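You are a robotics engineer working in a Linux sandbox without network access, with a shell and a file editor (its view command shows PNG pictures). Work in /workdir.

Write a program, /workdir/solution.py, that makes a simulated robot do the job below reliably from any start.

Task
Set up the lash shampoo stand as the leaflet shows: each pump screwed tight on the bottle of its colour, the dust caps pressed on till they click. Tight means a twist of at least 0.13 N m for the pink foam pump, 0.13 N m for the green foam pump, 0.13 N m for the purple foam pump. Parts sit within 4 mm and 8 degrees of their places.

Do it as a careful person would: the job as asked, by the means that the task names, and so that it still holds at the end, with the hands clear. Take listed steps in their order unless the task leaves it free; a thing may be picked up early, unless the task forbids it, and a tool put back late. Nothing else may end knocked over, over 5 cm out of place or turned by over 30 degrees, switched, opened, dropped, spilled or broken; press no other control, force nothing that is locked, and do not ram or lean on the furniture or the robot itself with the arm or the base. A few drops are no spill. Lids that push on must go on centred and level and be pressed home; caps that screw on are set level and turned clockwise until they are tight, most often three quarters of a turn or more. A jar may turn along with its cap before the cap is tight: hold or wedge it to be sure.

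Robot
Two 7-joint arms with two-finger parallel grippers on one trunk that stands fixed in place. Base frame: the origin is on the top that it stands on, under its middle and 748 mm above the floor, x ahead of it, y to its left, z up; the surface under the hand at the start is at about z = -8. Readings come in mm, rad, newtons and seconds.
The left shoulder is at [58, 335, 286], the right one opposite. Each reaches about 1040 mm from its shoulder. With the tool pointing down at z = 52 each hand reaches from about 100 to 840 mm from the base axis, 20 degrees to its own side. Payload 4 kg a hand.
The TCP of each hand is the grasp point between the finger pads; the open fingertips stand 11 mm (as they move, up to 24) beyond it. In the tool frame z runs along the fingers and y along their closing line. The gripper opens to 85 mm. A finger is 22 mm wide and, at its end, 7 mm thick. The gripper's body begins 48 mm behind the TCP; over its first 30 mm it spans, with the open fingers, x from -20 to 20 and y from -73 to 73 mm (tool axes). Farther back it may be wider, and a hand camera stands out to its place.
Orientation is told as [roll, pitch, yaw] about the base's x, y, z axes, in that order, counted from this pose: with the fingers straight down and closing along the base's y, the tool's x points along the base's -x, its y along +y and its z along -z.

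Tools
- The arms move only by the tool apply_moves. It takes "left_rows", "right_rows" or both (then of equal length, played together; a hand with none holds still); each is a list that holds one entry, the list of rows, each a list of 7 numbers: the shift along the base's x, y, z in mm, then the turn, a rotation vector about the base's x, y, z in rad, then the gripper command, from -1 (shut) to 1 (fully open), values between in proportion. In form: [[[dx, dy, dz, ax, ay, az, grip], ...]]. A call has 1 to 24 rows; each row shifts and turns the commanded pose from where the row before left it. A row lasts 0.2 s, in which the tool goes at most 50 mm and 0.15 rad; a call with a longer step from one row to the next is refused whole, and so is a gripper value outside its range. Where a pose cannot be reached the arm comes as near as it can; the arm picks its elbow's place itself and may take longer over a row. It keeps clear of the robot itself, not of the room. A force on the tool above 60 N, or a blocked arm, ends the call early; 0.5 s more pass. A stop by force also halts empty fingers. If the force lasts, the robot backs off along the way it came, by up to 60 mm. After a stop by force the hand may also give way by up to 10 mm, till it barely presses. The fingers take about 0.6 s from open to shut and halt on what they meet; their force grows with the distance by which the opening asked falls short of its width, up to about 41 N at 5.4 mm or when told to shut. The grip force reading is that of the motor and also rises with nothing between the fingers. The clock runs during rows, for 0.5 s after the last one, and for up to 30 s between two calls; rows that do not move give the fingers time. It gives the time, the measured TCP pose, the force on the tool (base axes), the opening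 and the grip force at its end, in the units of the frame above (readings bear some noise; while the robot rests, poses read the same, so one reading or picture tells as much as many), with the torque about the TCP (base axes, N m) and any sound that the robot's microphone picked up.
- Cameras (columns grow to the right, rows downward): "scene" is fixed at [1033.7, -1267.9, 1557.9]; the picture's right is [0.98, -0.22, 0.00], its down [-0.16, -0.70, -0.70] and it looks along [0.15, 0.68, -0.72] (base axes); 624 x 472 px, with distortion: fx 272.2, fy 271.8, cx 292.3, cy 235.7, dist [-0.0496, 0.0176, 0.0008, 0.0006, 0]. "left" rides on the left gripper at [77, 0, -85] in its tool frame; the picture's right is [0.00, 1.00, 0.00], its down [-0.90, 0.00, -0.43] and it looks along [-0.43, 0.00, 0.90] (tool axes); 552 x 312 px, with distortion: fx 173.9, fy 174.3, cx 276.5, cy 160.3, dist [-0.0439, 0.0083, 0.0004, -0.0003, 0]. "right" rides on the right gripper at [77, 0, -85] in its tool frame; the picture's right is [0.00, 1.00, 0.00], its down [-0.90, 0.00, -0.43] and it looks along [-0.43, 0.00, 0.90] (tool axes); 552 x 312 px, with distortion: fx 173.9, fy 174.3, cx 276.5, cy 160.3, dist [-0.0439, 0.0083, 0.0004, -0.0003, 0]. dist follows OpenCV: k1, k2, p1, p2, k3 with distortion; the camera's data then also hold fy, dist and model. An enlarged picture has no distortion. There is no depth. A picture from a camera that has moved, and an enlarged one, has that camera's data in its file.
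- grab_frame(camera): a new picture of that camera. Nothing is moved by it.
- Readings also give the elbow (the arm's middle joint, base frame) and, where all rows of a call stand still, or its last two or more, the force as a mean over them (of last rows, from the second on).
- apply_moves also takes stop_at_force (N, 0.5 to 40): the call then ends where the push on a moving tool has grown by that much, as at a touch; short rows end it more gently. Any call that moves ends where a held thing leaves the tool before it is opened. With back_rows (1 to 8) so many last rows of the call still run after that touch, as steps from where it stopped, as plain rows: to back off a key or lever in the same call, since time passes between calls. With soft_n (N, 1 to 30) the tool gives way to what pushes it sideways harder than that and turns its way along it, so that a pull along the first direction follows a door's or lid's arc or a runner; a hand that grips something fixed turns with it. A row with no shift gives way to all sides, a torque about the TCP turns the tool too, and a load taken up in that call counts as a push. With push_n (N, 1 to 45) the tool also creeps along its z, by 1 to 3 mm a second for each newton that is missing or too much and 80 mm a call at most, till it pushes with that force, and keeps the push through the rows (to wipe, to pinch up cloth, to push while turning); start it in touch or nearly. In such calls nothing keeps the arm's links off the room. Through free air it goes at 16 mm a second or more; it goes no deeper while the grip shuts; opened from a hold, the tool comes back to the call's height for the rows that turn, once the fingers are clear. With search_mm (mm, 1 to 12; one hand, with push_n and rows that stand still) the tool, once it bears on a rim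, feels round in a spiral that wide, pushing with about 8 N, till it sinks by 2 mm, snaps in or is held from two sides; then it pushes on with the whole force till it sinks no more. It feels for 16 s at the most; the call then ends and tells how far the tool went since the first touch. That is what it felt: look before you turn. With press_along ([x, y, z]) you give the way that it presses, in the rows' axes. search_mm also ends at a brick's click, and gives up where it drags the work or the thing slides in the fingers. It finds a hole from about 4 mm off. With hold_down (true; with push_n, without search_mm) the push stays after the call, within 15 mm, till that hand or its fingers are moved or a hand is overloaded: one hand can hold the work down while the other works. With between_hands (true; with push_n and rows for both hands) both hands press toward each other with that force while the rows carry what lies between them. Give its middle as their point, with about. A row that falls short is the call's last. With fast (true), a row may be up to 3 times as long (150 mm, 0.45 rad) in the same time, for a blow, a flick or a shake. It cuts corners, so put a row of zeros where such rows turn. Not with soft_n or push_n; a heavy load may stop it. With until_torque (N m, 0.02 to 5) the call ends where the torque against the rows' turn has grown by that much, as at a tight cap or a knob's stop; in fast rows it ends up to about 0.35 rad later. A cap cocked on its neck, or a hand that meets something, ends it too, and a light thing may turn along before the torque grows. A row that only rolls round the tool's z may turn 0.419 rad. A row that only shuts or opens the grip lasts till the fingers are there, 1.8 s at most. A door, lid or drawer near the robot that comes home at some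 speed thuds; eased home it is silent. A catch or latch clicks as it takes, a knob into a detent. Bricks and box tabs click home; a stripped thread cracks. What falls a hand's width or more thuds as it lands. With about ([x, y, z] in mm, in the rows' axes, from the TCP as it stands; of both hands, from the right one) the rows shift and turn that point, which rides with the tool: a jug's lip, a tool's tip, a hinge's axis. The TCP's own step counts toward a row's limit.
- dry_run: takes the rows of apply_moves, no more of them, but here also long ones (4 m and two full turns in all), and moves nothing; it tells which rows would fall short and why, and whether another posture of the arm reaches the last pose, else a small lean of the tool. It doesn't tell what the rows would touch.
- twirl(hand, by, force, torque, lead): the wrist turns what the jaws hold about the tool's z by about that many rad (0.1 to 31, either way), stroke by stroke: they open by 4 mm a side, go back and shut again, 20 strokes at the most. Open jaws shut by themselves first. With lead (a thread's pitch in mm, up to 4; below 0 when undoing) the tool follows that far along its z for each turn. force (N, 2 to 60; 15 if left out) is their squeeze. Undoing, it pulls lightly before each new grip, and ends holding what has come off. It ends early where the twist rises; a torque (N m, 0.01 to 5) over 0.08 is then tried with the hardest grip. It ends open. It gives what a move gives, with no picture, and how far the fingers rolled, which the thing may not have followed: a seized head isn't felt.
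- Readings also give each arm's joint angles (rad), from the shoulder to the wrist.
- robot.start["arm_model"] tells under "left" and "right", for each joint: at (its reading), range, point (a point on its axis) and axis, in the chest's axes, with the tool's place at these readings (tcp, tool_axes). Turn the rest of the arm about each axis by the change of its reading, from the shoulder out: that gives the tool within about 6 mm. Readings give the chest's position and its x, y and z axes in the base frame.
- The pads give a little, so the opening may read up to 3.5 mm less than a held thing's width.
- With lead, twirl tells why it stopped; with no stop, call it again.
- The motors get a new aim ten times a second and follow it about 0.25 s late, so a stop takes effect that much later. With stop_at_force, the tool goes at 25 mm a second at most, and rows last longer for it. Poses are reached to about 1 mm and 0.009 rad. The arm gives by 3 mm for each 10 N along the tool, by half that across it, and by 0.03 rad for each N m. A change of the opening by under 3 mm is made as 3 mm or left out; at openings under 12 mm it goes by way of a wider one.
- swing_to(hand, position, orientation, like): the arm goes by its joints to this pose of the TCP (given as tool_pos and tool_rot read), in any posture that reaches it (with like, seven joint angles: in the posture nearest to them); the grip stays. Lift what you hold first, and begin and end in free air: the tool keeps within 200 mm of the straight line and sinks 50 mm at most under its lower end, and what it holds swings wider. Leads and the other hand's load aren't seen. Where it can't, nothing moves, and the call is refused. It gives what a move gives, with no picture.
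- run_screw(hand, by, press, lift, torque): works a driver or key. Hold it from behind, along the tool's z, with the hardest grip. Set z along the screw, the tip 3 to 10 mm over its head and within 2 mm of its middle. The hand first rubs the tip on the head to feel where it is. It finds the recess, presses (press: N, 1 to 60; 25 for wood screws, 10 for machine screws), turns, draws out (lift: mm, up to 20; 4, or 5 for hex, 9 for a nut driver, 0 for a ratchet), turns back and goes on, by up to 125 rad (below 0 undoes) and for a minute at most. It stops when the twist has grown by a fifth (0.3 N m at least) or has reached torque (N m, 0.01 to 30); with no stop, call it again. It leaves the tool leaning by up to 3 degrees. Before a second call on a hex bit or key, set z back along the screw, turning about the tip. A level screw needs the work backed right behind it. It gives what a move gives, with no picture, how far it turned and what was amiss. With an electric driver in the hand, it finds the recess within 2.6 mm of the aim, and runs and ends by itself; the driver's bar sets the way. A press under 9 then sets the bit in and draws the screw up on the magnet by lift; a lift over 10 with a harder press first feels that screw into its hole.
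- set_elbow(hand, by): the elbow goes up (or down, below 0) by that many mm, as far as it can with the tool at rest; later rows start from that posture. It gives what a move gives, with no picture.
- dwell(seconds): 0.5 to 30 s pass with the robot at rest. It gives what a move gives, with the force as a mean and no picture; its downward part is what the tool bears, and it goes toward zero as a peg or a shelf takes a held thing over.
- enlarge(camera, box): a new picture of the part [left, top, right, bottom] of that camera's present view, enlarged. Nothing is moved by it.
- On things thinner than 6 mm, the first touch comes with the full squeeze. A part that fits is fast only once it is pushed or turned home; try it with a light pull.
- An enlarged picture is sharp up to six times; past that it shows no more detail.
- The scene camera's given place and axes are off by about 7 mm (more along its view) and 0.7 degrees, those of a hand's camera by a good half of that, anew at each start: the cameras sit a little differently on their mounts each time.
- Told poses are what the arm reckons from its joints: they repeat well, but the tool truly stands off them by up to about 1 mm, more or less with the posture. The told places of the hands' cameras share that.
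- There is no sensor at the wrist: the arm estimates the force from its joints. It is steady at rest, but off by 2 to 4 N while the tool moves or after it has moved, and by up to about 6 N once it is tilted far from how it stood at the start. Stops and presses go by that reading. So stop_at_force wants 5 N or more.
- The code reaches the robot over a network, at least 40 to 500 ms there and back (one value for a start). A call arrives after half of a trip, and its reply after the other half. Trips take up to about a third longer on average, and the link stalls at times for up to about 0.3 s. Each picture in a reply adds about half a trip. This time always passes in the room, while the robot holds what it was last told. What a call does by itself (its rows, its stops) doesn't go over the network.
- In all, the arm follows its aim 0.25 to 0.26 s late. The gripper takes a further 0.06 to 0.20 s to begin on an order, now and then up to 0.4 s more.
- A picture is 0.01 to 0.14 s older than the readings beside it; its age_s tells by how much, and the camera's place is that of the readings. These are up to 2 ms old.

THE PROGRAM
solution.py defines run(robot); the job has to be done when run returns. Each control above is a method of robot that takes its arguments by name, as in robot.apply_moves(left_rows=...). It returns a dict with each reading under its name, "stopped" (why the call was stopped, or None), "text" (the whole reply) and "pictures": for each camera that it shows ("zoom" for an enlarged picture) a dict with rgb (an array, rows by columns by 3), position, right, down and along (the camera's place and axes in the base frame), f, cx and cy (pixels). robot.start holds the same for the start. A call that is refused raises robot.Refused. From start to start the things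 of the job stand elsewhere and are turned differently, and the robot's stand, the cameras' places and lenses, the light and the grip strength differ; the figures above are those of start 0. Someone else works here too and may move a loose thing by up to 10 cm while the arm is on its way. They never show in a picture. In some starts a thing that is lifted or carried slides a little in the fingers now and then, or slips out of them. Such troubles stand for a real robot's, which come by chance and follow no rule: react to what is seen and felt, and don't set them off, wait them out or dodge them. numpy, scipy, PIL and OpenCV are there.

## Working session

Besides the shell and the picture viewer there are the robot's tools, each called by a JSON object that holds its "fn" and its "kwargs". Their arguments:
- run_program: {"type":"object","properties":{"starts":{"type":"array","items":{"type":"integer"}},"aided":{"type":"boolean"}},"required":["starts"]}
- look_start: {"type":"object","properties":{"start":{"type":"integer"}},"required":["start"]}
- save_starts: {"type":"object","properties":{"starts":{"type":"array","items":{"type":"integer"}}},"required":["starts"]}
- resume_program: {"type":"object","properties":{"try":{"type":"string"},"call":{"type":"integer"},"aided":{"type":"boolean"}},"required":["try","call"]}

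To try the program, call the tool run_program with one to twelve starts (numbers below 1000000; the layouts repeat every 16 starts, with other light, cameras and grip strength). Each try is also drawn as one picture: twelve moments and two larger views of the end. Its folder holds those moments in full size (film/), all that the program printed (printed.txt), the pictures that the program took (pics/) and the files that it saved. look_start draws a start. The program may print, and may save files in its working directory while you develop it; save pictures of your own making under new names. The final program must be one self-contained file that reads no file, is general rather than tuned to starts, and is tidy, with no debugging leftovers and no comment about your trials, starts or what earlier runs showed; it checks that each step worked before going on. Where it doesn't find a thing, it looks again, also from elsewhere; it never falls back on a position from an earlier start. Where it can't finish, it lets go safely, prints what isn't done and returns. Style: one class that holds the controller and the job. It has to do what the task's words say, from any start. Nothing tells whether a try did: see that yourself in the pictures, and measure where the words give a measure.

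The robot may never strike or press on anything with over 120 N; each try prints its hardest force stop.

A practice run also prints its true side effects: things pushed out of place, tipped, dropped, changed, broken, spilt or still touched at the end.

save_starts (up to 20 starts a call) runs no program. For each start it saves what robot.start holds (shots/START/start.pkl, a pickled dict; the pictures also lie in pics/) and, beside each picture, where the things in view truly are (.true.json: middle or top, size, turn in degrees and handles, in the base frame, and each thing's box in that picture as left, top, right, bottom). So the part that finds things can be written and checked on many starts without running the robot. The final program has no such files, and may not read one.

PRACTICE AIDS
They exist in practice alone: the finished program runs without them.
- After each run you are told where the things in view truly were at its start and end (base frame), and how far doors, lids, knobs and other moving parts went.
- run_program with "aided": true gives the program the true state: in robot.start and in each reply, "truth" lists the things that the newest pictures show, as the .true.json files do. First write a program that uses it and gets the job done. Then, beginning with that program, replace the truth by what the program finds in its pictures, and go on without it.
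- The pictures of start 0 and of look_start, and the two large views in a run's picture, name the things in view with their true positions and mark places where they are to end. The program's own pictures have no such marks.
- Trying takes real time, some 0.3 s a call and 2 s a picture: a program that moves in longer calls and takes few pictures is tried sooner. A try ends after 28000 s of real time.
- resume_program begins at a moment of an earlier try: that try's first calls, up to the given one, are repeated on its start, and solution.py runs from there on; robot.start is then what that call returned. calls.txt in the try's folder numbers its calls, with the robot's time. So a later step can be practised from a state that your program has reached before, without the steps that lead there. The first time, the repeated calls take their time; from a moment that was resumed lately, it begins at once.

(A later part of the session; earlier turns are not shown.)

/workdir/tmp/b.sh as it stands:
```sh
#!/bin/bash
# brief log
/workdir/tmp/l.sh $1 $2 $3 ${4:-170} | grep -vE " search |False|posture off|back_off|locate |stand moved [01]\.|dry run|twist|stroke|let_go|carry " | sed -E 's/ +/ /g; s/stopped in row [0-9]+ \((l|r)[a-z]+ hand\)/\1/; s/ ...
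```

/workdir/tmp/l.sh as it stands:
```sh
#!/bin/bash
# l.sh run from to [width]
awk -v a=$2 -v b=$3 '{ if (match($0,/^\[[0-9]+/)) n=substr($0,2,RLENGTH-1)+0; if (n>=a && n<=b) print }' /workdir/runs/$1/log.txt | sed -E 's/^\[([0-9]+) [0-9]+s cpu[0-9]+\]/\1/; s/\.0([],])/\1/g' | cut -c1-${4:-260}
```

{"fn": "run_program", "kwargs": {"starts": [141,142,143,144,145,146,147,148,149,150], "aided": true}}

```text
start 141: the program ran to its end; ended at 3048 s after 1642 calls; force stops 0; side effects: none; picture: runs/043_start141/film.png
truly, at the start (base frame, mm): foamer stand middle [530.0, -30.0, 14.0], turned 167.0 degrees; pink foamer bottle middle [371.0, -184.0, 52.0], turned 35.0 degrees; green foamer bottle middle [230.0, -217.0, 52.0], turned 67.0 degrees; purple foamer bottle middle [288.0, -299.0, 52.0], turned -105.0 degrees; cleansing brush middle [267.0, -244.0, 53.0], turned 54.0 degrees; cleansing brush middle [314.0, -180.0, 53.0], turned 54.0 degrees; pink foam pump middle [691.0, 209.0, 23.0], turned 105.0 degrees; clear dust cap middle [756.0, 122.0, 21.0], turned 22.0 degrees; green foam pump middle [568.0, 312.0, 23.0], turned 84.0 degrees; clear dust cap middle [641.0, 59.0, 15.0], turned -10.0 degrees; purple foam pump middle [871.0, 414.0, 24.0], turned -28.0 degrees; clear dust cap middle [810.0, 190.0, 21.0], turned 153.0 degrees; lash shampoo stand leaflet middle [262.0, 142.0, 131.0], turned 51.0 degrees; bottle tray middle [339.0, -248.0, 13.0], turned 54.0 degrees; pump tray middle [686.0, 217.0, 39.0], turned 51.0 degrees
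truly, at the end (base frame, mm): foamer stand middle [531.0, -33.0, 14.0], turned 168.0 degrees; pink foamer bottle middle [596.0, -60.0, 54.0], turned 60.0 degrees; green foamer bottle middle [529.0, -44.0, 54.0], turned 123.0 degrees; purple foamer bottle middle [463.0, -30.0, 54.0], turned -66.0 degrees; cleansing brush middle [267.0, -244.0, 53.0], turned 54.0 degrees; cleansing brush middle [314.0, -180.0, 53.0], turned 54.0 degrees; pink foam pump middle [596.0, -60.0, 76.0], turned 46.0 degrees; clear dust cap middle [596.0, -60.0, 121.0], turned -59.0 degrees; green foam pump middle [529.0, -44.0, 76.0], turned 166.0 degrees; clear dust cap middle [529.0, -44.0, 121.0], turned -165.0 degrees; purple foam pump middle [463.0, -30.0, 76.0], turned -163.0 degrees; clear dust cap middle [796.0, 219.0, 22.0], turned 129.0 degrees; pink staff t-shirt middle [341.0, 620.0, 47.0], its own corners (two of the hem, then the upper outer ends) [[419.0, 567.0, 7.0], [321.0, 612.0, 5.0], [485.0, 669.0, 15.0], [357.0, 530.0, 4.0]], the middle of its top edge [276.0, 715.0, 8.0], 12% lying open; linen tub middle [349.0, 643.0, 41.0], turned 51.0 degrees
truly, parts that move: rose blush compact lid turns from 0 (shut) to 105 (open) degrees: -0 at the start, -0 to -0 on the way, -0 at the end; blonde brow powder case lid turns from 0 (shut) to 105 (open) degrees: 13.3 at the start, 13.3 to 13.3 on the way, 13.3 at the end; nude eye palette lid turns from 0 (shut) to 105 (open) degrees: 101.6 at the start, 101.6 to 101.6 on the way, 101.6 at the end
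Not done: brush, brush, cap. setbacks 18 MB 523

start 142: the program ran to its end; ended at 2475 s after 1491 calls; force stops 0; side effects: none; picture: runs/043_start142/film.png
truly, at the start (base frame, mm): foamer stand middle [477.0, -63.0, 8.0], turned -48.0 degrees; pink foamer bottle middle [353.0, -209.0, 46.0], turned 54.0 degrees; green foamer bottle middle [272.0, -140.0, 46.0], turned -142.0 degrees; purple foamer bottle middle [198.0, -234.0, 46.0], turned -149.0 degrees; cleansing brush middle [228.0, -273.0, 47.0], turned 54.0 degrees; cleansing brush middle [275.0, -209.0, 47.0], turned 54.0 degrees; pink foam pump middle [610.0, 263.0, 16.0], turned -122.0 degrees; clear dust cap middle [641.0, 68.0, 9.0], turned 86.0 degrees; green foam pump middle [661.0, 356.0, 17.0], turned -3.0 degrees; clear dust cap middle [701.0, 16.0, 9.0], turned 73.0 degrees; purple foam pump middle [768.0, 493.0, 18.0], turned 134.0 degrees; clear dust cap middle [794.0, 213.0, 15.0], turned -72.0 degrees; lash shampoo stand leaflet middle [286.0, 128.0, 125.0], turned 51.0 degrees; bottle tray middle [300.0, -276.0, 7.0], turned 54.0 degrees; pump tray middle [698.0, 210.0, 33.0], turned 50.0 degrees
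truly, at the end (base frame, mm): foamer stand middle [477.0, -62.0, 8.0], turned -48.0 degrees; pink foamer bottle middle [440.0, -3.0, 48.0], turned 35.0 degrees; green foamer bottle middle [485.0, -55.0, 48.0], turned -109.0 degrees; purple foamer bottle middle [532.0, -105.0, 48.0], turned -136.0 degrees; cleansing brush middle [228.0, -273.0, 47.0], turned 54.0 degrees; cleansing brush middle [275.0, -209.0, 47.0], turned 54.0 degrees; pink foam pump middle [440.0, -3.0, 69.0], turned -167.0 degrees; clear dust cap middle [485.0, -55.0, 115.0], turned 61.0 degrees; green foam pump middle [485.0, -55.0, 69.0], turned 117.0 degrees; clear dust cap middle [440.0, -3.0, 115.0], turned 133.0 degrees; purple foam pump middle [532.0, -105.0, 69.0], turned -10.0 degrees; clear dust cap middle [396.0, -205.0, 19.0], turned 136.0 degrees; pink staff t-shirt middle [356.0, 614.0, 41.0], its own corners (two of the hem, then the upper outer ends) [[433.0, 561.0, 0.0], [335.0, 606.0, -1.0], [500.0, 662.0, 9.0], [371.0, 524.0, -2.0]], the middle of its top edge [291.0, 710.0, 2.0], 12% lying open; linen tub middle [364.0, 637.0, 35.0], turned 50.0 degrees; bottle tray middle [300.0, -276.0, 7.0], turned 54.0 degrees
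truly, parts that move: blonde brow powder case lid turns from 0 (shut) to 105 (open) degrees: -0 at the start, -0 to -0 on the way, -0 at the end; rose blush compact lid turns from 0 (shut) to 105 (open) degrees: -0 at the start, -0 to -0 on the way, -0 at the end; nude eye palette lid turns from 0 (shut) to 105 (open) degrees: 97.4 at the start, 97.4 to 97.4 on the way, 97.4 at the end
Not done: brush, brush, cap. setbacks 11 MB 567

start 143: the program ran to its end; ended at 2317 s after 1479 calls; force stops 0; side effects: none; picture: runs/043_start143/film.png
truly, at the start (base frame, mm): foamer stand middle [652.0, 202.0, 7.0], turned 132.0 degrees; pink foamer bottle middle [554.0, -63.0, 44.0], turned 8.0 degrees; green foamer bottle middle [806.0, -116.0, 44.0], turned -40.0 degrees; purple foamer bottle middle [763.0, -25.0, 44.0], turned -26.0 degrees; cleansing brush middle [637.0, -170.0, 46.0], turned 104.0 degrees; cleansing brush middle [618.0, -92.0, 46.0], turned 104.0 degrees; pink foam pump middle [474.0, 532.0, 15.0], turned -59.0 degrees; clear dust cap middle [651.0, 408.0, 14.0], turned 137.0 degrees; green foam pump middle [609.0, 519.0, 15.0], turned -28.0 degrees; clear dust cap middle [726.0, 450.0, 14.0], turned 17.0 degrees; purple foam pump middle [512.0, 388.0, 23.0], turned 47.0 degrees; clear dust cap middle [669.0, 577.0, 14.0], turned 91.0 degrees; lash shampoo stand leaflet middle [338.0, 170.0, 124.0], turned 88.0 degrees; pump tray middle [610.0, 503.0, 32.0], turned 91.0 degrees
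truly, at the end (base frame, mm): foamer stand middle [632.0, 185.0, 7.0], turned 119.0 degrees; pink foamer bottle middle [656.0, 119.0, 46.0], turned 37.0 degrees; green foamer bottle middle [621.0, 180.0, 46.0], turned -83.0 degrees; purple foamer bottle middle [589.0, 239.0, 46.0], turned -168.0 degrees; cleansing brush middle [637.0, -170.0, 46.0], turned 104.0 degrees; cleansing brush middle [618.0, -92.0, 46.0], turned 104.0 degrees; pink foam pump middle [656.0, 119.0, 68.0], turned -147.0 degrees; clear dust cap middle [650.0, 156.0, 40.0], turned 122.0 degrees; green foam pump middle [621.0, 180.0, 68.0], turned -69.0 degrees; clear dust cap middle [621.0, 180.0, 114.0], turned -36.0 degrees; purple foam pump middle [589.0, 239.0, 68.0], turned -82.0 degrees; clear dust cap middle [656.0, 119.0, 114.0], turned 67.0 degrees; pink staff t-shirt middle [75.0, 554.0, 40.0], its own corners (two of the hem, then the upper outer ends) [[168.0, 571.0, -1.0], [66.0, 534.0, -3.0], [143.0, 690.0, 8.0], [150.0, 501.0, -3.0]], the middle of its top edge [-38.0, 576.0, 1.0], 12% lying open; linen tub middle [65.0, 576.0, 33.0], turned 95.0 degrees; pump tray middle [610.0, 503.0, 32.0], turned 91.0 degrees
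truly, parts that move: rose blush compact lid turns from 0 (shut) to 105 (open) degrees: -0 at the start, -0 to -0 on the way, -0 at the end; nude eye palette lid turns from 0 (shut) to 105 (open) degrees: 98.4 at the start, 98.4 to 98.4 on the way, 98.4 at the end
Not done: brush, brush, cap. setbacks 13 MB 471

start 144: the simulator could not run this start; take another

start 145: the program ran to its end; ended at 1878 s after 1274 calls; force stops 0; side effects: none; picture: runs/043_start145/film.png
truly, at the start (base frame, mm): foamer stand middle [489.0, -35.0, 11.0], turned 59.0 degrees; pink foamer bottle middle [155.0, -199.0, 48.0], turned 99.0 degrees; green foamer bottle middle [265.0, -316.0, 48.0], turned 75.0 degrees; purple foamer bottle middle [377.0, -270.0, 48.0], turned 168.0 degrees; cleansing brush middle [221.0, -186.0, 50.0], turned 41.0 degrees; cleansing brush middle [282.0, -134.0, 50.0], turned 41.0 degrees; pink foam pump middle [772.0, 306.0, 13.0], turned 97.0 degrees; clear dust cap middle [675.0, 140.0, 18.0], turned -30.0 degrees; green foam pump middle [668.0, 253.0, 27.0], turned -145.0 degrees; clear dust cap middle [720.0, 98.0, 18.0], turned 145.0 degrees; purple foam pump middle [607.0, 112.0, 26.0], turned -1.0 degrees; clear dust cap middle [816.0, 165.0, 18.0], turned -150.0 degrees; lash shampoo stand leaflet middle [233.0, 162.0, 128.0], turned 41.0 degrees; bottle tray middle [291.0, -206.0, 10.0], turned 41.0 degrees; pump tray middle [695.0, 199.0, 36.0], turned 43.0 degrees
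truly, at the end (base frame, mm): foamer stand middle [490.0, -35.0, 11.0], turned 60.0 degrees; pink foamer bottle middle [446.0, -88.0, 50.0], turned 63.0 degrees; green foamer bottle middle [481.0, -29.0, 50.0], turned 69.0 degrees; purple foamer bottle middle [515.0, 29.0, 50.0], turned -126.0 degrees; cleansing brush middle [532.0, -20.0, 52.0], turned -20.0 degrees; cleansing brush middle [498.0, -79.0, 52.0], turned 36.0 degrees; pink foam pump middle [446.0, -88.0, 72.0], turned 6.0 degrees; clear dust cap middle [446.0, -88.0, 118.0], turned -82.0 degrees; green foam pump middle [481.0, -29.0, 72.0], turned 95.0 degrees; clear dust cap middle [481.0, -29.0, 118.0], turned 144.0 degrees; purple foam pump middle [515.0, 29.0, 72.0], turned -37.0 degrees; clear dust cap middle [515.0, 29.0, 118.0], turned 159.0 degrees; pink staff t-shirt middle [403.0, 641.0, 44.0], its own corners (two of the hem, then the upper outer ends) [[474.0, 578.0, 3.0], [382.0, 636.0, 1.0], [552.0, 672.0, 12.0], [408.0, 550.0, 1.0]], the middle of its top edge [351.0, 743.0, 5.0], 12% lying open; linen tub middle [414.0, 662.0, 37.0], turned 43.0 degrees
truly, parts that move: blonde brow powder case lid turns from 0 (shut) to 105 (open) degrees: -0 at the start, -0 to -0 on the way, -0 at the end; rose blush compact lid turns from 0 (shut) to 105 (open) degrees: -0 at the start, -0 to -0 on the way, -0 at the end; nude eye palette lid turns from 0 (shut) to 105 (open) degrees: 105 at the start, 105 to 105 on the way, 105 at the end
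The stand is set up. setbacks 2 MB 524

start 146: the program ran to its end; ended at 1995 s after 1250 calls; force stops 0; side effects: none; picture: runs/043_start146/film.png
truly, at the start (base frame, mm): foamer stand middle [495.0, -71.0, 10.0], turned -39.0 degrees; pink foamer bottle middle [345.0, -245.0, 47.0], turned -162.0 degrees; green foamer bottle middle [206.0, -334.0, 47.0], turned 145.0 degrees; purple foamer bottle middle [428.0, -294.0, 47.0], turned 52.0 degrees; cleansing brush middle [283.0, -234.0, 49.0], turned 45.0 degrees; pink foam pump middle [707.0, 312.0, 19.0], turned 87.0 degrees; clear dust cap middle [702.0, -31.0, 17.0], turned -81.0 degrees; green foam pump middle [605.0, 181.0, 18.0], turned -33.0 degrees; clear dust cap middle [754.0, 49.0, 17.0], turned 45.0 degrees; purple foam pump middle [619.0, 32.0, 18.0], turned 40.0 degrees; clear dust cap middle [833.0, 55.0, 17.0], turned 142.0 degrees; lash shampoo stand leaflet middle [298.0, 104.0, 126.0], turned 45.0 degrees; bottle tray middle [297.0, -305.0, 9.0], turned 45.0 degrees; pump tray middle [712.0, 92.0, 35.0], turned 45.0 degrees
truly, at the end (base frame, mm): foamer stand middle [496.0, -73.0, 10.0], turned -39.0 degrees; pink foamer bottle middle [451.0, -22.0, 49.0], turned -178.0 degrees; green foamer bottle middle [504.0, -64.0, 49.0], turned -165.0 degrees; purple foamer bottle middle [557.0, -107.0, 49.0], turned 86.0 degrees; cleansing brush middle [505.0, -117.0, 51.0], turned -130.0 degrees; cleansing brush middle [452.0, -74.0, 51.0], turned 31.0 degrees; pink foam pump middle [451.0, -22.0, 71.0], turned -43.0 degrees; clear dust cap middle [451.0, -22.0, 117.0], turned -137.0 degrees; green foam pump middle [504.0, -64.0, 71.0], turned 174.0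 degrees; clear dust cap middle [504.0, -64.0, 117.0], turned -143.0 degrees; purple foam pump middle [557.0, -107.0, 71.0], turned 116.0 degrees; clear dust cap middle [557.0, -107.0, 117.0], turned 86.0 degrees; pink staff t-shirt middle [422.0, 557.0, 42.0], its own corners (two of the hem, then the upper outer ends) [[492.0, 495.0, 2.0], [401.0, 552.0, 0.0], [571.0, 588.0, 10.0], [426.0, 466.0, 0.0]], the middle of its top edge [369.0, 659.0, 3.0], 12% lying open; linen tub middle [433.0, 579.0, 36.0], turned 43.0 degrees; bottle tray middle [297.0, -305.0, 9.0], turned 45.0 degrees
truly, parts that move: blonde brow powder case lid turns from 0 (shut) to 105 (open) degrees: -0 at the start, -0 to -0 on the way, -0 at the end; rose blush compact lid turns from 0 (shut) to 105 (open) degrees: 17.2 at the start, 17.2 to 17.2 on the way, 17.2 at the end; nude eye palette lid turns from 0 (shut) to 105 (open) degrees: 99.3 at the start, 99.3 to 99.3 on the way, 99.3 at the end
The stand is set up. setbacks 5 MB 513

start 147: the program ran to its end; ended at 2420 s after 1483 calls; force stops 0; side effects: none; picture: runs/043_start147/film.png
truly, at the start (base frame, mm): foamer stand middle [446.0, 0.0, 7.0], turned -107.0 degrees; pink foamer bottle middle [197.0, -209.0, 45.0], turned 83.0 degrees; green foamer bottle middle [367.0, -289.0, 45.0], turned 144.0 degrees; purple foamer bottle middle [330.0, -402.0, 45.0], turned -145.0 degrees; cleansing brush middle [236.0, -250.0, 46.0], turned 45.0 degrees; cleansing brush middle [292.0, -193.0, 46.0], turned 45.0 degrees; pink foam pump middle [736.0, 315.0, 10.0], turned 79.0 degrees; clear dust cap middle [683.0, 63.0, 14.0], turned -33.0 degrees; green foam pump middle [642.0, 166.0, 16.0],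 turned -111.0 degrees; clear dust cap middle [743.0, 162.0, 14.0], turned -13.0 degrees; purple foam pump middle [510.0, 211.0, 16.0], turned 7.0 degrees; clear dust cap middle [756.0, 220.0, 14.0], turned 52.0 degrees; lash shampoo stand leaflet middle [281.0, 132.0, 124.0], turned 52.0 degrees; pump tray middle [664.0, 200.0, 32.0], turned 52.0 degrees; bottle tray middle [306.0, -264.0, 6.0], turned 45.0 degrees
truly, at the end (base frame, mm): foamer stand middle [446.0, 1.0, 7.0], turned -107.0 degrees; pink foamer bottle middle [476.0, 62.0, 47.0], turned 77.0 degrees; green foamer bottle middle [458.0, -3.0, 47.0], turned 144.0 degrees; purple foamer bottle middle [438.0, -67.0, 47.0], turned -15.0 degrees; cleansing brush middle [410.0, -23.0, 48.0], turned 180.0 degrees; cleansing brush middle [428.0, 42.0, 48.0], turned 90.0 degrees; pink foam pump middle [476.0, 62.0, 69.0], turned 44.0 degrees; clear dust cap middle [438.0, -67.0, 114.0], turned 33.0 degrees; green foam pump middle [458.0, -3.0, 69.0], turned -141.0 degrees; clear dust cap middle [476.0, 62.0, 114.0], turned -14.0 degrees; purple foam pump middle [438.0, -67.0, 69.0], turned 58.0 degrees; clear dust cap middle [458.0, -3.0, 114.0], turned 33.0 degrees; pink staff t-shirt middle [337.0, 592.0, 40.0], its own corners (two of the hem, then the upper outer ends) [[415.0, 539.0, 0.0], [316.0, 584.0, -2.0], [480.0, 641.0, 8.0], [353.0, 502.0, -3.0]], the middle of its top edge [271.0, 687.0, 1.0], 12% lying open; linen tub middle [344.0, 615.0, 34.0], turned 51.0 degrees; bottle tray middle [306.0, -263.0, 6.0], turned 45.0 degrees
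truly, parts that move: blonde brow powder case lid turns from 0 (shut) to 105 (open) degrees: -0 at the start, -0 to -0 on the way, -0 at the end; rose blush compact lid turns from 0 (shut) to 105 (open) degrees: -0 at the start, -0 to -0 on the way, -0 at the end; nude eye palette lid turns from 0 (shut) to 105 (open) degrees: 100.9 at the start, 100.9 to 100.9 on the way, 100.9 at the end
The stand is set up. setbacks 5 MB 572

start 148: the program ran to its end; ended at 1991 s after 1335 calls; force stops 0; side effects: none; picture: runs/043_start148/film.png
truly, at the start (base frame, mm): foamer stand middle [514.0, 90.0, 14.0], turned -112.0 degrees; pink foamer bottle middle [531.0, -129.0, 51.0], turned 40.0 degrees; green foamer bottle middle [473.0, -237.0, 51.0], turned 85.0 degrees; purple foamer bottle middle [530.0, -298.0, 51.0], turned -151.0 degrees; cleansing brush middle [433.0, -226.0, 53.0], turned 82.0 degrees; cleansing brush middle [445.0, -147.0, 53.0], turned 82.0 degrees; pink foam pump middle [537.0, 360.0, 22.0], turned 25.0 degrees; clear dust cap middle [649.0, 330.0, 21.0], turned 59.0 degrees; green foam pump middle [557.0, 437.0, 22.0], turned 46.0 degrees; clear dust cap middle [661.0, 403.0, 21.0], turned -93.0 degrees; purple foam pump middle [446.0, 321.0, 31.0], turned 86.0 degrees; clear dust cap middle [664.0, 475.0, 21.0], turned -88.0 degrees; lash shampoo stand leaflet middle [252.0, 198.0, 130.0], turned 85.0 degrees; pump tray middle [557.0, 421.0, 39.0], turned 84.0 degrees; bottle tray middle [499.0, -195.0, 13.0], turned 82.0 degrees
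truly, at the end (base frame, mm): foamer stand middle [514.0, 90.0, 14.0], turned -112.0 degrees; pink foamer bottle middle [552.0, 147.0, 53.0], turned 14.0 degrees; green foamer bottle middle [526.0, 84.0, 53.0], turned 142.0 degrees; purple foamer bottle middle [501.0, 22.0, 53.0], turned -134.0 degrees; cleansing brush middle [501.0, 131.0, 55.0], turned -85.0 degrees; cleansing brush middle [473.0, 68.0, 55.0], turned -115.0 degrees; pink foam pump middle [552.0, 147.0, 75.0], turned 55.0 degrees; clear dust cap middle [552.0, 147.0, 121.0], turned 113.0 degrees; green foam pump middle [526.0, 84.0, 75.0], turned 35.0 degrees; clear dust cap middle [501.0, 22.0, 121.0], turned -111.0 degrees; purple foam pump middle [501.0, 22.0, 75.0], turned 61.0 degrees; clear dust cap middle [526.0, 84.0, 121.0], turned 8.0 degrees; pink staff t-shirt middle [47.0, 564.0, 46.0], its own corners (two of the hem, then the upper outer ends) [[141.0, 563.0, 6.0], [35.0, 546.0, 4.0], [140.0, 684.0, 14.0], [110.0, 498.0, 4.0]], the middle of its top edge [-60.0, 607.0, 7.0], 12% lying open; pump tray middle [557.0, 421.0, 39.0], turned 84.0 degrees; lash shampoo stand leaflet middle [252.0, 198.0, 130.0], turned 85.0 degrees
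truly, parts that move: rose blush compact lid turns from 0 (shut) to 105 (open) degrees: -0 at the start, -0 to -0 on the way, -0 at the end; blonde brow powder case lid turns from 0 (shut) to 105 (open) degrees: -0 at the start, -0 to -0 on the way, -0 at the end; nude eye palette lid turns from 0 (shut) to 105 (open) degrees: 95.3 at the start, 95.3 to 95.3 on the way, 95.3 at the end
The stand is set up. setbacks 5 MB 456

start 149: the program ran to its end; ended at 1982 s after 1355 calls; force stops 0; side effects: none; picture: runs/043_start149/film.png
truly, at the start (base frame, mm): foamer stand middle [592.0, 127.0, 14.0], turned -92.0 degrees; pink foamer bottle middle [561.0, -91.0, 51.0], turned 90.0 degrees; green foamer bottle middle [638.0, -258.0, 51.0], turned -104.0 degrees; purple foamer bottle middle [553.0, -270.0, 51.0], turned -80.0 degrees; cleansing brush middle [489.0, -204.0, 53.0], turned 83.0 degrees; cleansing brush middle [499.0, -124.0, 53.0], turned 83.0 degrees; pink foam pump middle [601.0, 374.0, 22.0], turned 85.0 degrees; clear dust cap middle [652.0, 335.0, 21.0], turned 75.0 degrees; green foam pump middle [621.0, 444.0, 22.0], turned 135.0 degrees; clear dust cap middle [707.0, 344.0, 21.0], turned -110.0 degrees; purple foam pump middle [487.0, 473.0, 22.0], turned 18.0 degrees; clear dust cap middle [742.0, 457.0, 21.0], turned 113.0 degrees; lash shampoo stand leaflet middle [289.0, 92.0, 131.0], turned 88.0 degrees; bottle tray middle [553.0, -171.0, 13.0], turned 83.0 degrees; pump tray middle [612.0, 420.0, 39.0], turned 75.0 degrees
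truly, at the end (base frame, mm): foamer stand middle [593.0, 126.0, 14.0], turned -92.0 degrees; pink foamer bottle middle [608.0, 193.0, 53.0], turned 130.0 degrees; green foamer bottle middle [606.0, 125.0, 53.0], turned -46.0 degrees; purple foamer bottle middle [604.0, 57.0, 53.0], turned -36.0 degrees; cleansing brush middle [564.0, 94.0, 55.0], turned -138.0 degrees; cleansing brush middle [566.0, 161.0, 55.0], turned 153.0 degrees; pink foam pump middle [608.0, 193.0, 75.0], turned -7.0 degrees; clear dust cap middle [606.0, 125.0, 121.0], turned 42.0 degrees; green foam pump middle [606.0, 125.0, 75.0], turned 16.0 degrees; clear dust cap middle [608.0, 193.0, 121.0], turned -145.0 degrees; purple foam pump middle [604.0, 57.0, 75.0], turned 12.0 degrees; clear dust cap middle [604.0, 57.0, 121.0], turned 41.0 degrees; pink staff t-shirt middle [88.0, 550.0, 47.0], its own corners (two of the hem, then the upper outer ends) [[182.0, 548.0, 6.0], [76.0, 532.0, 4.0], [181.0, 670.0, 15.0], [151.0, 483.0, 4.0]], the middle of its top edge [-19.0, 593.0, 8.0], 12% lying open; linen tub middle [82.0, 573.0, 40.0], turned 84.0 degrees
truly, parts that move: blonde brow powder case lid turns from 0 (shut) to 105 (open) degrees: -0 at the start, -0 to -0 on the way, -0 at the end; rose blush compact lid turns from 0 (shut) to 105 (open) degrees: -0 at the start, -0 to -0 on the way, -0 at the end; nude eye palette lid turns from 0 (shut) to 105 (open) degrees: 99.1 at the start, 99.1 to 99.1 on the way, 99.1 at the end
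The stand is set up. setbacks 4 MB 455

start 150: the program ran to its end; ended at 666 s after 419 calls; force stops 0; side effects: none; picture: runs/043_start150/film.png
truly, at the start (base frame, mm): foamer stand middle [440.0, -3.0, 7.0], turned -43.0 degrees; pink foamer bottle middle [306.0, -283.0, 45.0], turned 37.0 degrees; green foamer bottle middle [424.0, -213.0, 45.0], turned 131.0 degrees; purple foamer bottle middle [175.0, -166.0, 45.0], turned -45.0 degrees; cleansing brush middle [239.0, -153.0, 46.0], turned 41.0 degrees; cleansing brush middle [299.0, -100.0, 46.0], turned 41.0 degrees; pink foam pump middle [434.0, 97.0, 17.0], turned 10.0 degrees; clear dust cap middle [668.0, 92.0, 14.0], turned 42.0 degrees; green foam pump middle [526.0, 208.0, 21.0], turned -114.0 degrees; clear dust cap middle [722.0, 167.0, 14.0], turned 8.0 degrees; purple foam pump middle [737.0, 1.0, 17.0], turned -12.0 degrees; clear dust cap middle [793.0, 141.0, 14.0], turned -92.0 degrees; lash shampoo stand leaflet middle [292.0, 183.0, 124.0], turned 42.0 degrees; bottle tray middle [309.0, -172.0, 6.0], turned 41.0 degrees; pump tray middle [681.0, 185.0, 32.0], turned 42.0 degrees
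truly, at the end (base frame, mm): foamer stand middle [440.0, -3.0, 7.0], turned -43.0 degrees; pink foamer bottle middle [398.0, 52.0, 47.0], turned 128.0 degrees; green foamer bottle middle [448.0, 6.0, 47.0], turned 136.0 degrees; purple foamer bottle middle [456.0, -107.0, 11.0], turned -133.0 degrees; cleansing brush middle [236.0, -154.0, 46.0], turned 41.0 degrees; cleansing brush middle [297.0, -102.0, 46.0], turned 41.0 degrees; pink foam pump middle [434.0, 97.0, 17.0], turned 10.0 degrees; clear dust cap middle [668.0, 92.0, 14.0], turned 42.0 degrees; green foam pump middle [526.0, 208.0, 21.0], turned -114.0 degrees; clear dust cap middle [722.0, 167.0, 14.0], turned 8.0 degrees; purple foam pump middle [737.0, 1.0, 17.0], turned -12.0 degrees; clear dust cap middle [793.0, 141.0, 14.0], turned -92.0 degrees; pink staff t-shirt middle [378.0, 621.0, 40.0], its own corners (two of the hem, then the upper outer ends) [[449.0, 558.0, 0.0], [357.0, 615.0, -2.0], [527.0, 652.0, 8.0], [383.0, 529.0, -3.0]], the middle of its top edge [325.0, 723.0, 1.0], 12% lying open; linen tub middle [389.0, 642.0, 34.0], turned 44.0 degrees; lash shampoo stand leaflet middle [292.0, 183.0, 124.0], turned 42.0 degrees
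truly, parts that move: blonde brow powder case lid turns from 0 (shut) to 105 (open) degrees: -0 at the start, -0 to -0 on the way, -0 at the end; rose blush compact lid turns from 0 (shut) to 105 (open) degrees: -0 at the start, -0 to -0 on the way, -0 at the end; nude eye palette lid turns from 0 (shut) to 105 (open) degrees: 101.2 at the start, 101.2 to 101.2 on the way, 101.2 at the end
Not done: purple bottle, pink pump, green pump, purple pump, brush, brush, cap, cap, cap. setbacks 9 MB 421
```

```bash
cd /workdir; cp tmp/solution_042.py solution.py; for r in runs/043_*; do echo $r; grep -E "Setback|FORCED" $r/log.txt | sed -E 's/ cpu[0-9]+//; s/ +/ /g' | cut -c1-130; done
```

```text
runs/043_start141
[192 312s] FORCED DROP green bottle [ 254.9 -171.6 109.1] [0. 0. 1.]
Setback: the green bottle slipped out of the fingers.
[313 514s] FORCED DROP purple pump [695.5 195. 87.6] [-0.4 -0.8 0.5]
Setback: the purple pump slipped out of the fingers.
[533 873s] FORCED DROP pink pump [591. -55.6 210.5] [-0. -0.1 1. ]
Setback: the pink pump slipped out of the fingers.
[677 1138s] FORCED DROP green pump [618.7 231.1 129.2] [-0.1 1. -0.2]
Setback: the green pump slipped out of the fingers.
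[849 1466s] FORCED DROP cap [548.3 36.9 212.9] [-0.1 0.2 1. ]
Setback: the cap slipped out of the fingers.
Setback: the fingers did not close on the cap.
[905 1572s] FORCED DROP cap [663.7 81.2 75.6] [ 0. -0. 1.]
Setback: the cap slipped out of the fingers.
Setback: the cap is no longer where it was.
[958 1687s] FORCED DROP cap [765.1 191. 62.5] [ 0. -0. 1.]
Setback: the cap slipped out of the fingers.
Setback: the cap is no longer where it was.
Setback: the cap is no longer where it was.
Setback: the cap is no longer where it was.
Setback: the cap is no longer where it was.
Setback: the cap is no longer where it was.
Setback: the fingers did not close on the cap.
Setback: the cap is no longer where it was.
Setback: the cap is no longer where it was.
Setback: the fingers did not close on the cap.
runs/043_start142
Setback: the pink pump slipped out of the fingers.
[515 847s] FORCED DROP pink pump [445.3 20.3 169.6] [-0.4 0.6 0.7]
Setback: the pink pump slipped out of the fingers.
Setback: the cap is no longer where it was.
[955 1520s] FORCED DROP cap [635.6 17.9 65.5] [0. 0. 1.]
Setback: the cap slipped out of the fingers.
Setback: the fingers did not close on the cap.
Setback: the cap seems to be upside down.
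Setback: found no way to grip the cap.
Setback: found no way to grip the cap.
Setback: found no way to grip the cap.
Setback: the cap is no longer where it was.
Setback: the cap is no longer where it was.
runs/043_start143
[193 272s] FORCED DROP purple bottle [614. 155.7 117.8] [0. 0. 1.]
Setback: the purple bottle slipped out of the fingers.
[318 471s] FORCED DROP pink pump [530.8 486. 134.2] [1. 0.2 0.1]
Setback: the pink pump slipped out of the fingers.
[729 1094s] FORCED DROP purple pump [559.8 311.4 174.4] [-0.8 -0.6 -0.2]
Setback: the purple pump slipped out of the fingers.
[957 1411s] FORCED DROP cap [684.1 173.8 161.7] [-0. -0. 1.]
Setback: the cap slipped out of the fingers.
Setback: found no way to grip the cap.
[994 1489s] FORCED DROP cap [688.7 400.7 48.7] [0. 0. 1.]
Setback: the cap slipped out of the fingers.
Setback: found no way to grip the cap.
Setback: found no way to grip the cap.
Setback: found no way to grip the cap.
Setback: found no way to grip the cap.
Setback: found no way to grip the cap.
Setback: found no way to grip the cap.
Setback: found no way to grip the cap.
runs/043_start145
[165 235s] FORCED DROP purple bottle [513.1 26.6 124.4] [0. 0. 1.]
Setback: the purple bottle slipped out of the fingers.
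[589 909s] FORCED DROP green pump [347.5 -42.6 50.6] [-0.4 0.9 0.1]
Setback: the green pump slipped out of the fingers.
runs/043_start146
[238 344s] FORCED DROP green bottle [ 231.6 -336.9 118.9] [-0. -0. 1.]
Setback: the green bottle slipped out of the fingers.
[324 479s] FORCED DROP green pump [593.1 192. 70. ] [ 0.8 -0.7 0. ]
Setback: the green pump slipped out of the fingers.
Setback: the cap is no longer where it was.
[934 1461s] FORCED DROP cap [651.2 -0. 66.2] [0. 0. 1.]
Setback: the cap slipped out of the fingers.
[1095 1709s] FORCED DROP brush [437.3 -86.5 108.5] [0. 0.1 1. ]
Setback: the brush slipped out of the fingers.
runs/043_start147
[244 411s] FORCED DROP purple bottle [ 410.3 -125.9 125.4] [-0. 0. 1.]
Setback: the purple bottle slipped out of the fingers.
[494 822s] FORCED DROP pink pump [708.9 176.4 72.5] [0.9 0.4 0.1]
Setback: the pink pump slipped out of the fingers.
[858 1354s] FORCED DROP purple pump [656.4 147.8 51. ] [-0.4 -0.9 0.3]
Setback: the purple pump slipped out of the fingers.
[1041 1661s] FORCED DROP cap [645.9 60.3 61.2] [-0. -0. 1.]
Setback: the cap slipped out of the fingers.
Setback: the cap is no longer where it was.
runs/043_start148
[224 312s] FORCED DROP green bottle [542.6 -85.3 114.6] [-0. -0. 1.]
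Setback: the green bottle slipped out of the fingers.
Setback: the pink pump is no longer where it was.
[851 1224s] FORCED DROP cap [577.2 217.7 122.1] [0. 0. 1.]
Setback: the cap slipped out of the fingers.
[938 1348s] FORCED DROP cap [604.5 440.7 61.8] [0. 0. 1.]
Setback: the cap slipped out of the fingers.
[1132 1624s] FORCED DROP brush [458. 56.6 127.6] [ 0. -0. 1.]
Setback: the brush slipped out of the fingers.
runs/043_start149
[227 328s] FORCED DROP green bottle [544. 71.7 142.1] [0. 0. 1.]
Setback: the green bottle slipped out of the fingers.
[1112 1610s] FORCED DROP cap [606.4 129.4 170.7] [-0. 0. 1.]
Setback: the cap slipped out of the fingers.
[1164 1684s] FORCED DROP cap [677.8 404. 65.3] [0. 0. 1.]
Setback: the cap slipped out of the fingers.
[1289 1866s] FORCED DROP brush [ 483.8 -123.9 109. ] [-0.1 -0.1 1. ]
Setback: the brush slipped out of the fingers.
runs/043_start150
Setback: the purple bottle slipped out of the fingers.
Setback: the fingers did not close on the purple bottle.
Setback: the fingers did not close on the purple bottle.
Setback: the fingers did not close on the purple bottle.
Setback: the fingers did not close on the purple bottle.
Setback: the fingers did not close on the purple bottle.
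Setback: the fingers did not close on the purple bottle.
Setback: the fingers did not close on the purple bottle.
Setback: the fingers did not close on the purple bottle.
```

```bash
cd /workdir; tmp/b.sh 043_start150 215 310; echo; tmp/b.sh 043_start141 958 1130 | head -50
```

```text
227 recognise purple bottle 4.0  0.41 [ 462.3 -116.8 12.4] err [0.2 1.5 1.4] tilt 90/90
227 grasp left st88 sl90 side1 d16 c4.6 [ 12.5 -21.7 50. ]
231 confirm 0.46 err [0.5 1.2 1.1] tilt 90/90
237 jaws 20.0 36.4 55.4
Setback: the fingers did not close on the purple bottle.
239 == install pink bottle
247 recognise pink bottle 4.0  0.47 [ 306.5 -282.8 54.2] err [ 0.5 0.2 -0.3] tilt 0/0
247 grasp left st62 sl0 side-1 d6 c0.8 [ 0. 0. 45.]
256 confirm 0.48 err [ 0.7 0.1 -0.3] tilt 0/0
262 jaws 30.0 39.4 46.1
264 hold slid 1.1 scores 0.43 0.46 w 39.4 err [ 0.9 -0.1 -1.3] tilt 0/0
271 hold slid 1.0 scores 0.45 0.46 w 39.4 err [ 0.3 0.4 -0.4] tilt 0/0
272 insert left
276 ! ['l: F'] [398.9, 52.5, 66.9] [0.4, 0, 0.1]
277 ! ['l: F'] [398.9, 52.3, 66.9] [0.2, 0, 0.4]
285 recognise pink bottle 4.0  0.46 [398.6 52.6 55.9] err [ 0.6 0.6 -0.6] tilt 0/0
285 == install purple bottle
289 recognise purple bottle 4.0  0.45 [ 462.3 -116.6 12.3] err [0.1 1.6 1.3] tilt 90/90
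289 grasp right st88 sl78 side-1 d16 c4.6 [ 12.5 -21.7 50. ]
298 confirm 0.38 err [-0.6 1.2 1.4] tilt 90/90
304 jaws 20.0 36.4 54.6
Setback: the fingers did not close on the purple bottle.
306 == install purple bottle

958 FORCED DROP cap [765.1 191. 62.5] [ 0. -0. 1.]
Setback: the cap slipped out of the fingers.
961 == install cap
976 recognise cap 4.0  0.33 col 1.25 [702.2 75.1 21.7] err [-0.8 -0.4 0.7] tilt 90/89
976 grasp left st21 sl78 side1 d15 c8.0 [ 0. 0. 50.]
980 confirm 0.24 err [-0.6 -1. 0.9] tilt 90/89
986 jaws 30.5 34.5 23.0
990 hold slid 2.6 scores 0.20 0.31 w 34.5 err [ 0.7 -0.1 0.5] tilt 89/89
999 hold slid 1.1 scores 0.31 0.32 w 34.5 err [0.3 0.2 2.6] tilt 0/1
1010 hold slid 0.7 scores 0.29 0.30 w 34.5 err [-0.2 0.3 3. ] tilt 0/1
1011 insert left
1015 ! ['l: F'] [598.9, -47.4, 130.6] [-0.4, -2.3, 3]
1016 ! ['l: F'] [599.5, -46.9, 130.3] [-2.8, -0.9, 1.2]
1026 recognise cap 4.0  0.42 col 1.25 [593.2 -60.4 126. ] err [-0.8 -0.4 0.6] tilt 0/0
1031 recognise cap 4.0  0.23 col 1.25 std 0.74 [734.5 -62. 23. ] err [138.4 -4.7 -99.1] tilt 89/0
1031 press_home cap
1038 ! ['l: F'] [594.6, -59.9, 164.3] [1.5, -0.6, 2.4]
1039 ! ['l: F'] [594.7, -59.9, 164.3] [1.1, -0.7, 3.3]
1040 ! ['heard: snap'] [597.3, -61.3, 161.9] [-5.1, 5.3, 43.9]
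1042 == install cap
1075 recognise cap 4.0  0.25 col 1.25 [ 559.7 -279.2 10.6] err [ -34.1 -216.5 -110.3] tilt 92/0
1075 grasp right st21 sl90 side-1 d15 c6.9 [ 0. 0. 50.]
1079 confirm 0.13 err [ -33.5 -217.2 -110.3] tilt 92/0
Setback: the cap is no longer where it was.
1080 == install cap
1112 recognise cap 2.0  0.21 col 1.25 [ 617.9 -215. 9.4] err [ 19.3 -152.8 -111.2] tilt 97/0
```

```bash
cd /workdir; tmp/b.sh 043_start141 849 957 | grep -v " ! " | cut -c1-120; echo ...; tmp/b.sh 043_start141 1112 1700 | grep -E "recognise|survey|Setb" | cut -c1-100; cat src/40_find.py | sed -n 75,200p
```

```text
849 FORCED DROP cap [548.3 36.9 212.9] [-0.1 0.2 1. ]
Setback: the cap slipped out of the fingers.
852 == install cap
867 recognise cap 4.0  0.21 [731.6 -65.7 16.2] err [ 104.4 -152.3 0.2] tilt 90/90
867 grasp right st21 sl90 side1 d15 c7.4 [ 0. 0. 50.]
875 confirm 0.18 err [ 105.9 -153.1 0.3] tilt 90/90
Setback: the fingers did not close on the cap.
882 == install cap
887 recognise cap 4.0  0.40 col 1.25 [755.6 121.7 24.9] err [-0.4 -0.3 0.5] tilt 0/0
887 grasp left st21 sl12 side1 d10 c2.9 [ 0. 0. 45.]
895 confirm 0.25 err [ 0.1 -1.3 0.3] tilt 0/0
901 jaws 30.5 34.5 28.4
903 hold slid 0.8 scores 0.31 0.35 w 34.5 err [ 0.7 -1. 0.5] tilt 1/0
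905 FORCED DROP cap [663.7 81.2 75.6] [ 0. -0. 1.]
Setback: the cap slipped out of the fingers.
908 == install cap
925 recognise cap 2.0  0.26 col 1.25 [ 637.1 -185.8 14.7] err [ -65.5 -257.6 -6.6] tilt 85/89
925 grasp right st21 sl65 side-1 d15 c5.2 [ 0. 0. 50.]
934 confirm 0.15 err [ -63.2 -261.6 -6.2] tilt 85/89
Setback: the cap is no longer where it was.
935 == install cap
941 recognise cap 4.0  0.40 col 1.25 [810.2 189.5 23.3] err [ 0.2 -0.5 -1.1] tilt 0/0
941 grasp left st21 sl24 side1 d10 c3.7 [ 0. 0. 45.]
949 confirm 0.23 err [ 0.5 -1. -1.1] tilt 0/0
955 jaws 30.5 33.9 23.6
957 hold slid 1.9 scores 0.34 0.36 w 33.9 err [ 0.1 -1.2 1.1] tilt 1/0
...
1112 recognise cap 2.0  0.21 col 1.25 [ 617.9 -215. 9.4] err [ 19.3 -152.8 -111.2] tilt 97/0
Setback: the cap is no longer where it was.
1166 recognise cap 4.0  0.21 col 1.25 [526.6 -42.9 115.7] err [-69.4 17.1 -8.7] tilt 0/0
Setback: the cap is no longer where it was.
1201 recognise cap 4.0  0.33 col 1.25 [ 650.9 -162.5 6.1] err [ 56.9 -99.8 -114.6] tilt 96/0
1285 recognise cap 2.0  0.39 col 1.25 [622.2 82.1 16.4] err [-0.6 0.1 0.4] tilt 90/90
1343 recognise cap 4.0  0.39 col 1.25 [530. -45.7 122.8] err [ 2.2 -1.8 -2.5] tilt 5/0
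1370 survey_table
1505 recognise cap 4.0  0.31 col 1.25 std 0.96 [900.4 140.5 6.2] err [102.3 -81.2 -16.2] tilt 84/90
1530 recognise cap 2.0  0.22 col 1.25 std 0.99 [884.9 128.8 20.1] err [ 86.7 -92.8 -1.6] tilt 96/90
Setback: the cap is no longer where it was.
1573 recognise cap 2.0  0.27 col 1.25 std 0.80 [796.7 21.7 21.9] err [ 3.3 -199.5 0.3] tilt 95/90
Setback: the cap is no longer where it was.
1588 recognise cap 4.0  0.25 col 1.18 [802.9 26.3 18.1] err [ 9.5 -194.9 -3.8] tilt 92/90
Setback: the fingers did not close on the cap.
1604 recognise cap 4.0  0.26 col 1.25 [806.1 29.5 15.6] err [ 12.8 -191.6 -6.4] tilt 90/90
Setback: the cap is no longer where it was.
1616 recognise cap 4.0  0.29 col 1.25 [809.3 33.3 12.4] err [ 16. -187.9 -9.5] tilt 92/90
Setback: the cap is no longer where it was.
1628 recognise cap 4.0  0.21 col 0.93 [808.2 32.2 14. ] err [ 14.8 -189. -7.9] tilt 92/90
Setback: the fingers did not close on the cap.
                self.fixed[name] = trays.pop(0)

    def find_leaflet(self, points, views):
        """Finds the leaflet as the sloping plane that holds most points at most heights."""
        points = np.unique(np.rint((points - UP * self.table) / 6), axis=0) * 6
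        layers = (points[:, 2] // 24).astype(int)

        def support(yaw):
            offsets = points @ heading(yaw + np.pi / 2) - points[:, 2] / np.tan(LEAFLET_SLOPE)
            counts = np.histogram2d(offsets, layers, (np.arange(-1300, 1301, 4), np.arange(15)))[0]
            totals = np.sqrt(ndimage.uniform_filter1d(counts, 4, axis=0).clip(0)).sum(1)
            return totals.max(), yaw, totals.argmax() * 4 - 1300, offsets

        _, yaw, offset, offsets = max(map(support, np.radians(np.arange(0, 360, 1.5))), key=lambda found: found[0])
        along = points[np.abs(offsets - offset) < 10] @ heading(yaw)
        along = along[np.abs(along - np.median(along)) < 280]
        guess = make_pose(heading(yaw) * np.percentile(along, (1, 99)).mean() + heading(yaw + np.pi / 2) * offset
                          + UP * self.table, yaw_matrix(yaw))
        fits = [self.fit("leaflet", shifted(guess, aside * guess[:3, 0]), views, level_freedom(10, 0.5, 0.03))
                for aside in range(-90, 91, 30)]
        self.fixed["leaflet"] = max(fits, key=lambda result: result[1])[0]

    def spots(self, part, views, rest):
        """Points at which the pictures hint at a part that rests in a certain way, with a heading if they tell one."""
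        station, height, rise = rest
        if part.colour:
            layer = self.overhead(views, self.table + height, part.colour)[..., 0]
            layer = cv2.GaussianBlur(layer, (0, 0), 3) - 1.6 * cv2.GaussianBlur(layer, (0, 0), 25) - 0.04
            return [(np.array([MAP_X[column], MAP_Y[row], self.table + height]), None) for row, column in peaks(layer, 25, 6)]
        if rise == 1:
            edges = ring(0, 0, height, np.interp(station, *np.array(PROFILES[part.kind]).T[:2]))
            return [(pose[:3, 3] + UP * height, None) for pose in self.sweep(views, edges, [0.0], 30)]
        edges = part_edges(part.kind, np.array([400.0, 0.0, station]))[:, [2, 1, 0, 5, 4, 3]]
        edges = (edges - (station, 0, 0, 0, 0, 0)) * (np.sqrt(1 - rise ** 2), 1, 0, 1, 1, 0) + (0, 0, height, 0, 0, 0)
        return [(pose[:3, 3] + UP * height, np.arctan2(pose[1, 0], pose[0, 0]))
                for pose in self.sweep(views, edges, np.radians(np.arange(0, 360, 7.5)), 30)]

    @staticmethod
    def looseness(pose, size, may_lean=False):
        """The shifts and turns by which a part that rests on the table may be off."""
        if abs(pose[2, 2]) > 0.9999 and not may_lean:
            return level_freedom(size, 0.6 * size)
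        return np.vstack([level_freedom(size, 0.6 * size), np.hstack([np.zeros((2, 3)), pose[:3, :2].T * 0.03 * size])])

    def fullness(self, part, pose, view):
        """How well a picture shows a part's edges in the direction in which it does so least."""
        edges = self.visible_edges(view, part.kind, pose, [part])
        if len(edges) <= 5:
            return None
        table = self.probe(view, edges, np.linspace(-4, 4, 81))[0]
        ways = unit(self.project(view, edges[:, :3] + edges[:, 3:]) - self.project(view, edges[:, :3]))
        weights = (ways @ heading(np.radians(np.arange(0, 180, 30)))[:, :2].T) ** 4
        return ((table[:, 38:43].mean(1) - table.mean(1)) @ weights / (weights.sum(0) + 2)).min()

    def likeness(self, part, pose, views):
        """About one where the pictures show a part's colours in their places, or a cap's whole outline; else less."""
        def pixels(radius, *stations):
            points = transform(pose, np.vstack([ring(0, 0, station, radius)[:, :3] for station in stations]))
            return [sample(cv2.blur(view.rgb, (3, 3)), self.project(view, points[None]))[0] for view in views]

        def shares(hue, *place):
            return [colour_map(rgb, hue).mean() for rgb in pixels(*place)] or [0.0]

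        if part.kind == "cap":
            shown = [fullness for view in views if (fullness := self.fullness(part, pose, view)) is not None]
            return np.clip(np.mean(shown or 0) / 0.11, 0.3, 1.25)
        if part.kind == "bottle":
            return min(0.3 + 4 * max(shares(self.hues[part.colour], 12, 19, 73, 86)), 1.0)
        if part.kind == "pump":
            collar, head = shares(self.hues[part.colour], 12, 73, 82), shares(self.hues[part.colour], 5, 93, 100, 107, 113)
            return min(0.3 + 4 * max(collar), 1.7 - 1.4 * min(head), 1.0)
        if pose[2, 2] > 0.9:
            return 1.0
        darkness = max(((np.median(tip) + 10) / (np.median(handle) + 10)
                        for handle, tip in zip(pixels(1, *range(15, 55, 5)), pixels(1, *range(62, 95, 4)))), default=0)
        return np.clip(min(darkness - 0.8, 0.4 + 1.5 * max(shares(FERRULE_HUE, 2.5, 62, 67, 72))), 0.3, 1.15)

    def steadiness(self, part, pose):
        """One where known things bear a part on both sides of its middle and it doesn't reach into them; else less."""
        if part.kind == "brush" and pose[2, 2] > 0.9:
            return 1.0 if self.gaps(transform(pose, [12 * UP, 40 * UP]), [part, "floor"]).min() < 6 else 0.5
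        spheres = part_spheres(part.kind)
        gaps, from_fixed = (self.gaps(transform(pose, spheres[:, :3]), skip) - spheres[:, 3] for skip in ([part], self.parts))
        beside = (spheres[:, 2] - 0.6 * SHAPES[part.kind][-1][1]) * norm(pose[:2, 2])
        floating = max(gaps[beside < 12].min(), gaps[beside > -12].min())
        sunk = -from_fixed.min() if pose[2, 2] < 0.9 else 0
        return np.clip(1.4 - max(floating, sunk - 6) / 10, 0.5, 1.0)

    def credit(self, part, pose, views):
        """A factor for the score of a part's edges at a pose."""
        if not part.colour and self.is_other(part, self.middle(part.kind, pose)):
            return 0.0
        return self.likeness(part, pose, views) * self.steadiness(part, pose)

    def is_other(self, part, point):
        """Whether some other part, but for a pump's head under a cap, leaves no room for a part's middle at a point."""
        pumps = [other for other in self.parts if part.kind == "cap" and other.kind == "pump" and other.fast
                 and point[2] > other.foot[2] + SHAPES["pump"][-1][0] + 4]
        return self.gaps(point, [part, "floor", *pumps, *self.fixed]) < (11 if part.kind == "cap" else 1)

    def weigh(self, part, guesses, views):
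        """The pose that guesses at one place lead to, and how well the pictures show a part there."""
        pose, score = self.best_fit(part.kind, guesses, views, lambda pose: self.looseness(pose, 4), [part])
        return pose, score * self.credit(part, pose, self.best_views(views, self.middle(part.kind, pose), 6))

    def search(self, part, views, rests, near, reach=1200):
        """Poses, with scores and the best first, at which the pictures may show a part; those far from a point count less."""
        found = []
        for rest in rests:
            station, height, rise = rest
            spots = [(point, yaw) for point, yaw in self.spots(part, views, rest) if norm((point - near)[:2]) < reach
                     and self.gaps(point - UP * 12 * (height < 40 and rise == 1), self.parts) > -3 and not self.is_other(part, point)]
            for point, yaw in spots[:4 if part.colour else 12]:
                yaws = [0.0] if abs(rise) == 1 else np.radians(np.arange(0, 360, 24)) if yaw is None else (yaw, yaw + np.pi)
                axes = heading(np.array(yaws)) * np.sqrt(1 - rise ** 2) + UP * rise
                pose, score = self.weigh(part, [make_pose(point - station * axis, axis_frame(axis)) for axis in axes], views)
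                score *= np.interp(norm(point - near), (200, 600), (1, 0.6))
                found.append((pose @ CAP_FLIP if part.kind == "cap" and pose[:3, 2] @ part.axis < -0.5 else pose, score))
                if part.colour and score > 2 * SEEN:
                    return found[-1:]
        return list(distinct(sorted(found, key=lambda result: -result[1]), lambda result: result[0], 8, 25))
```

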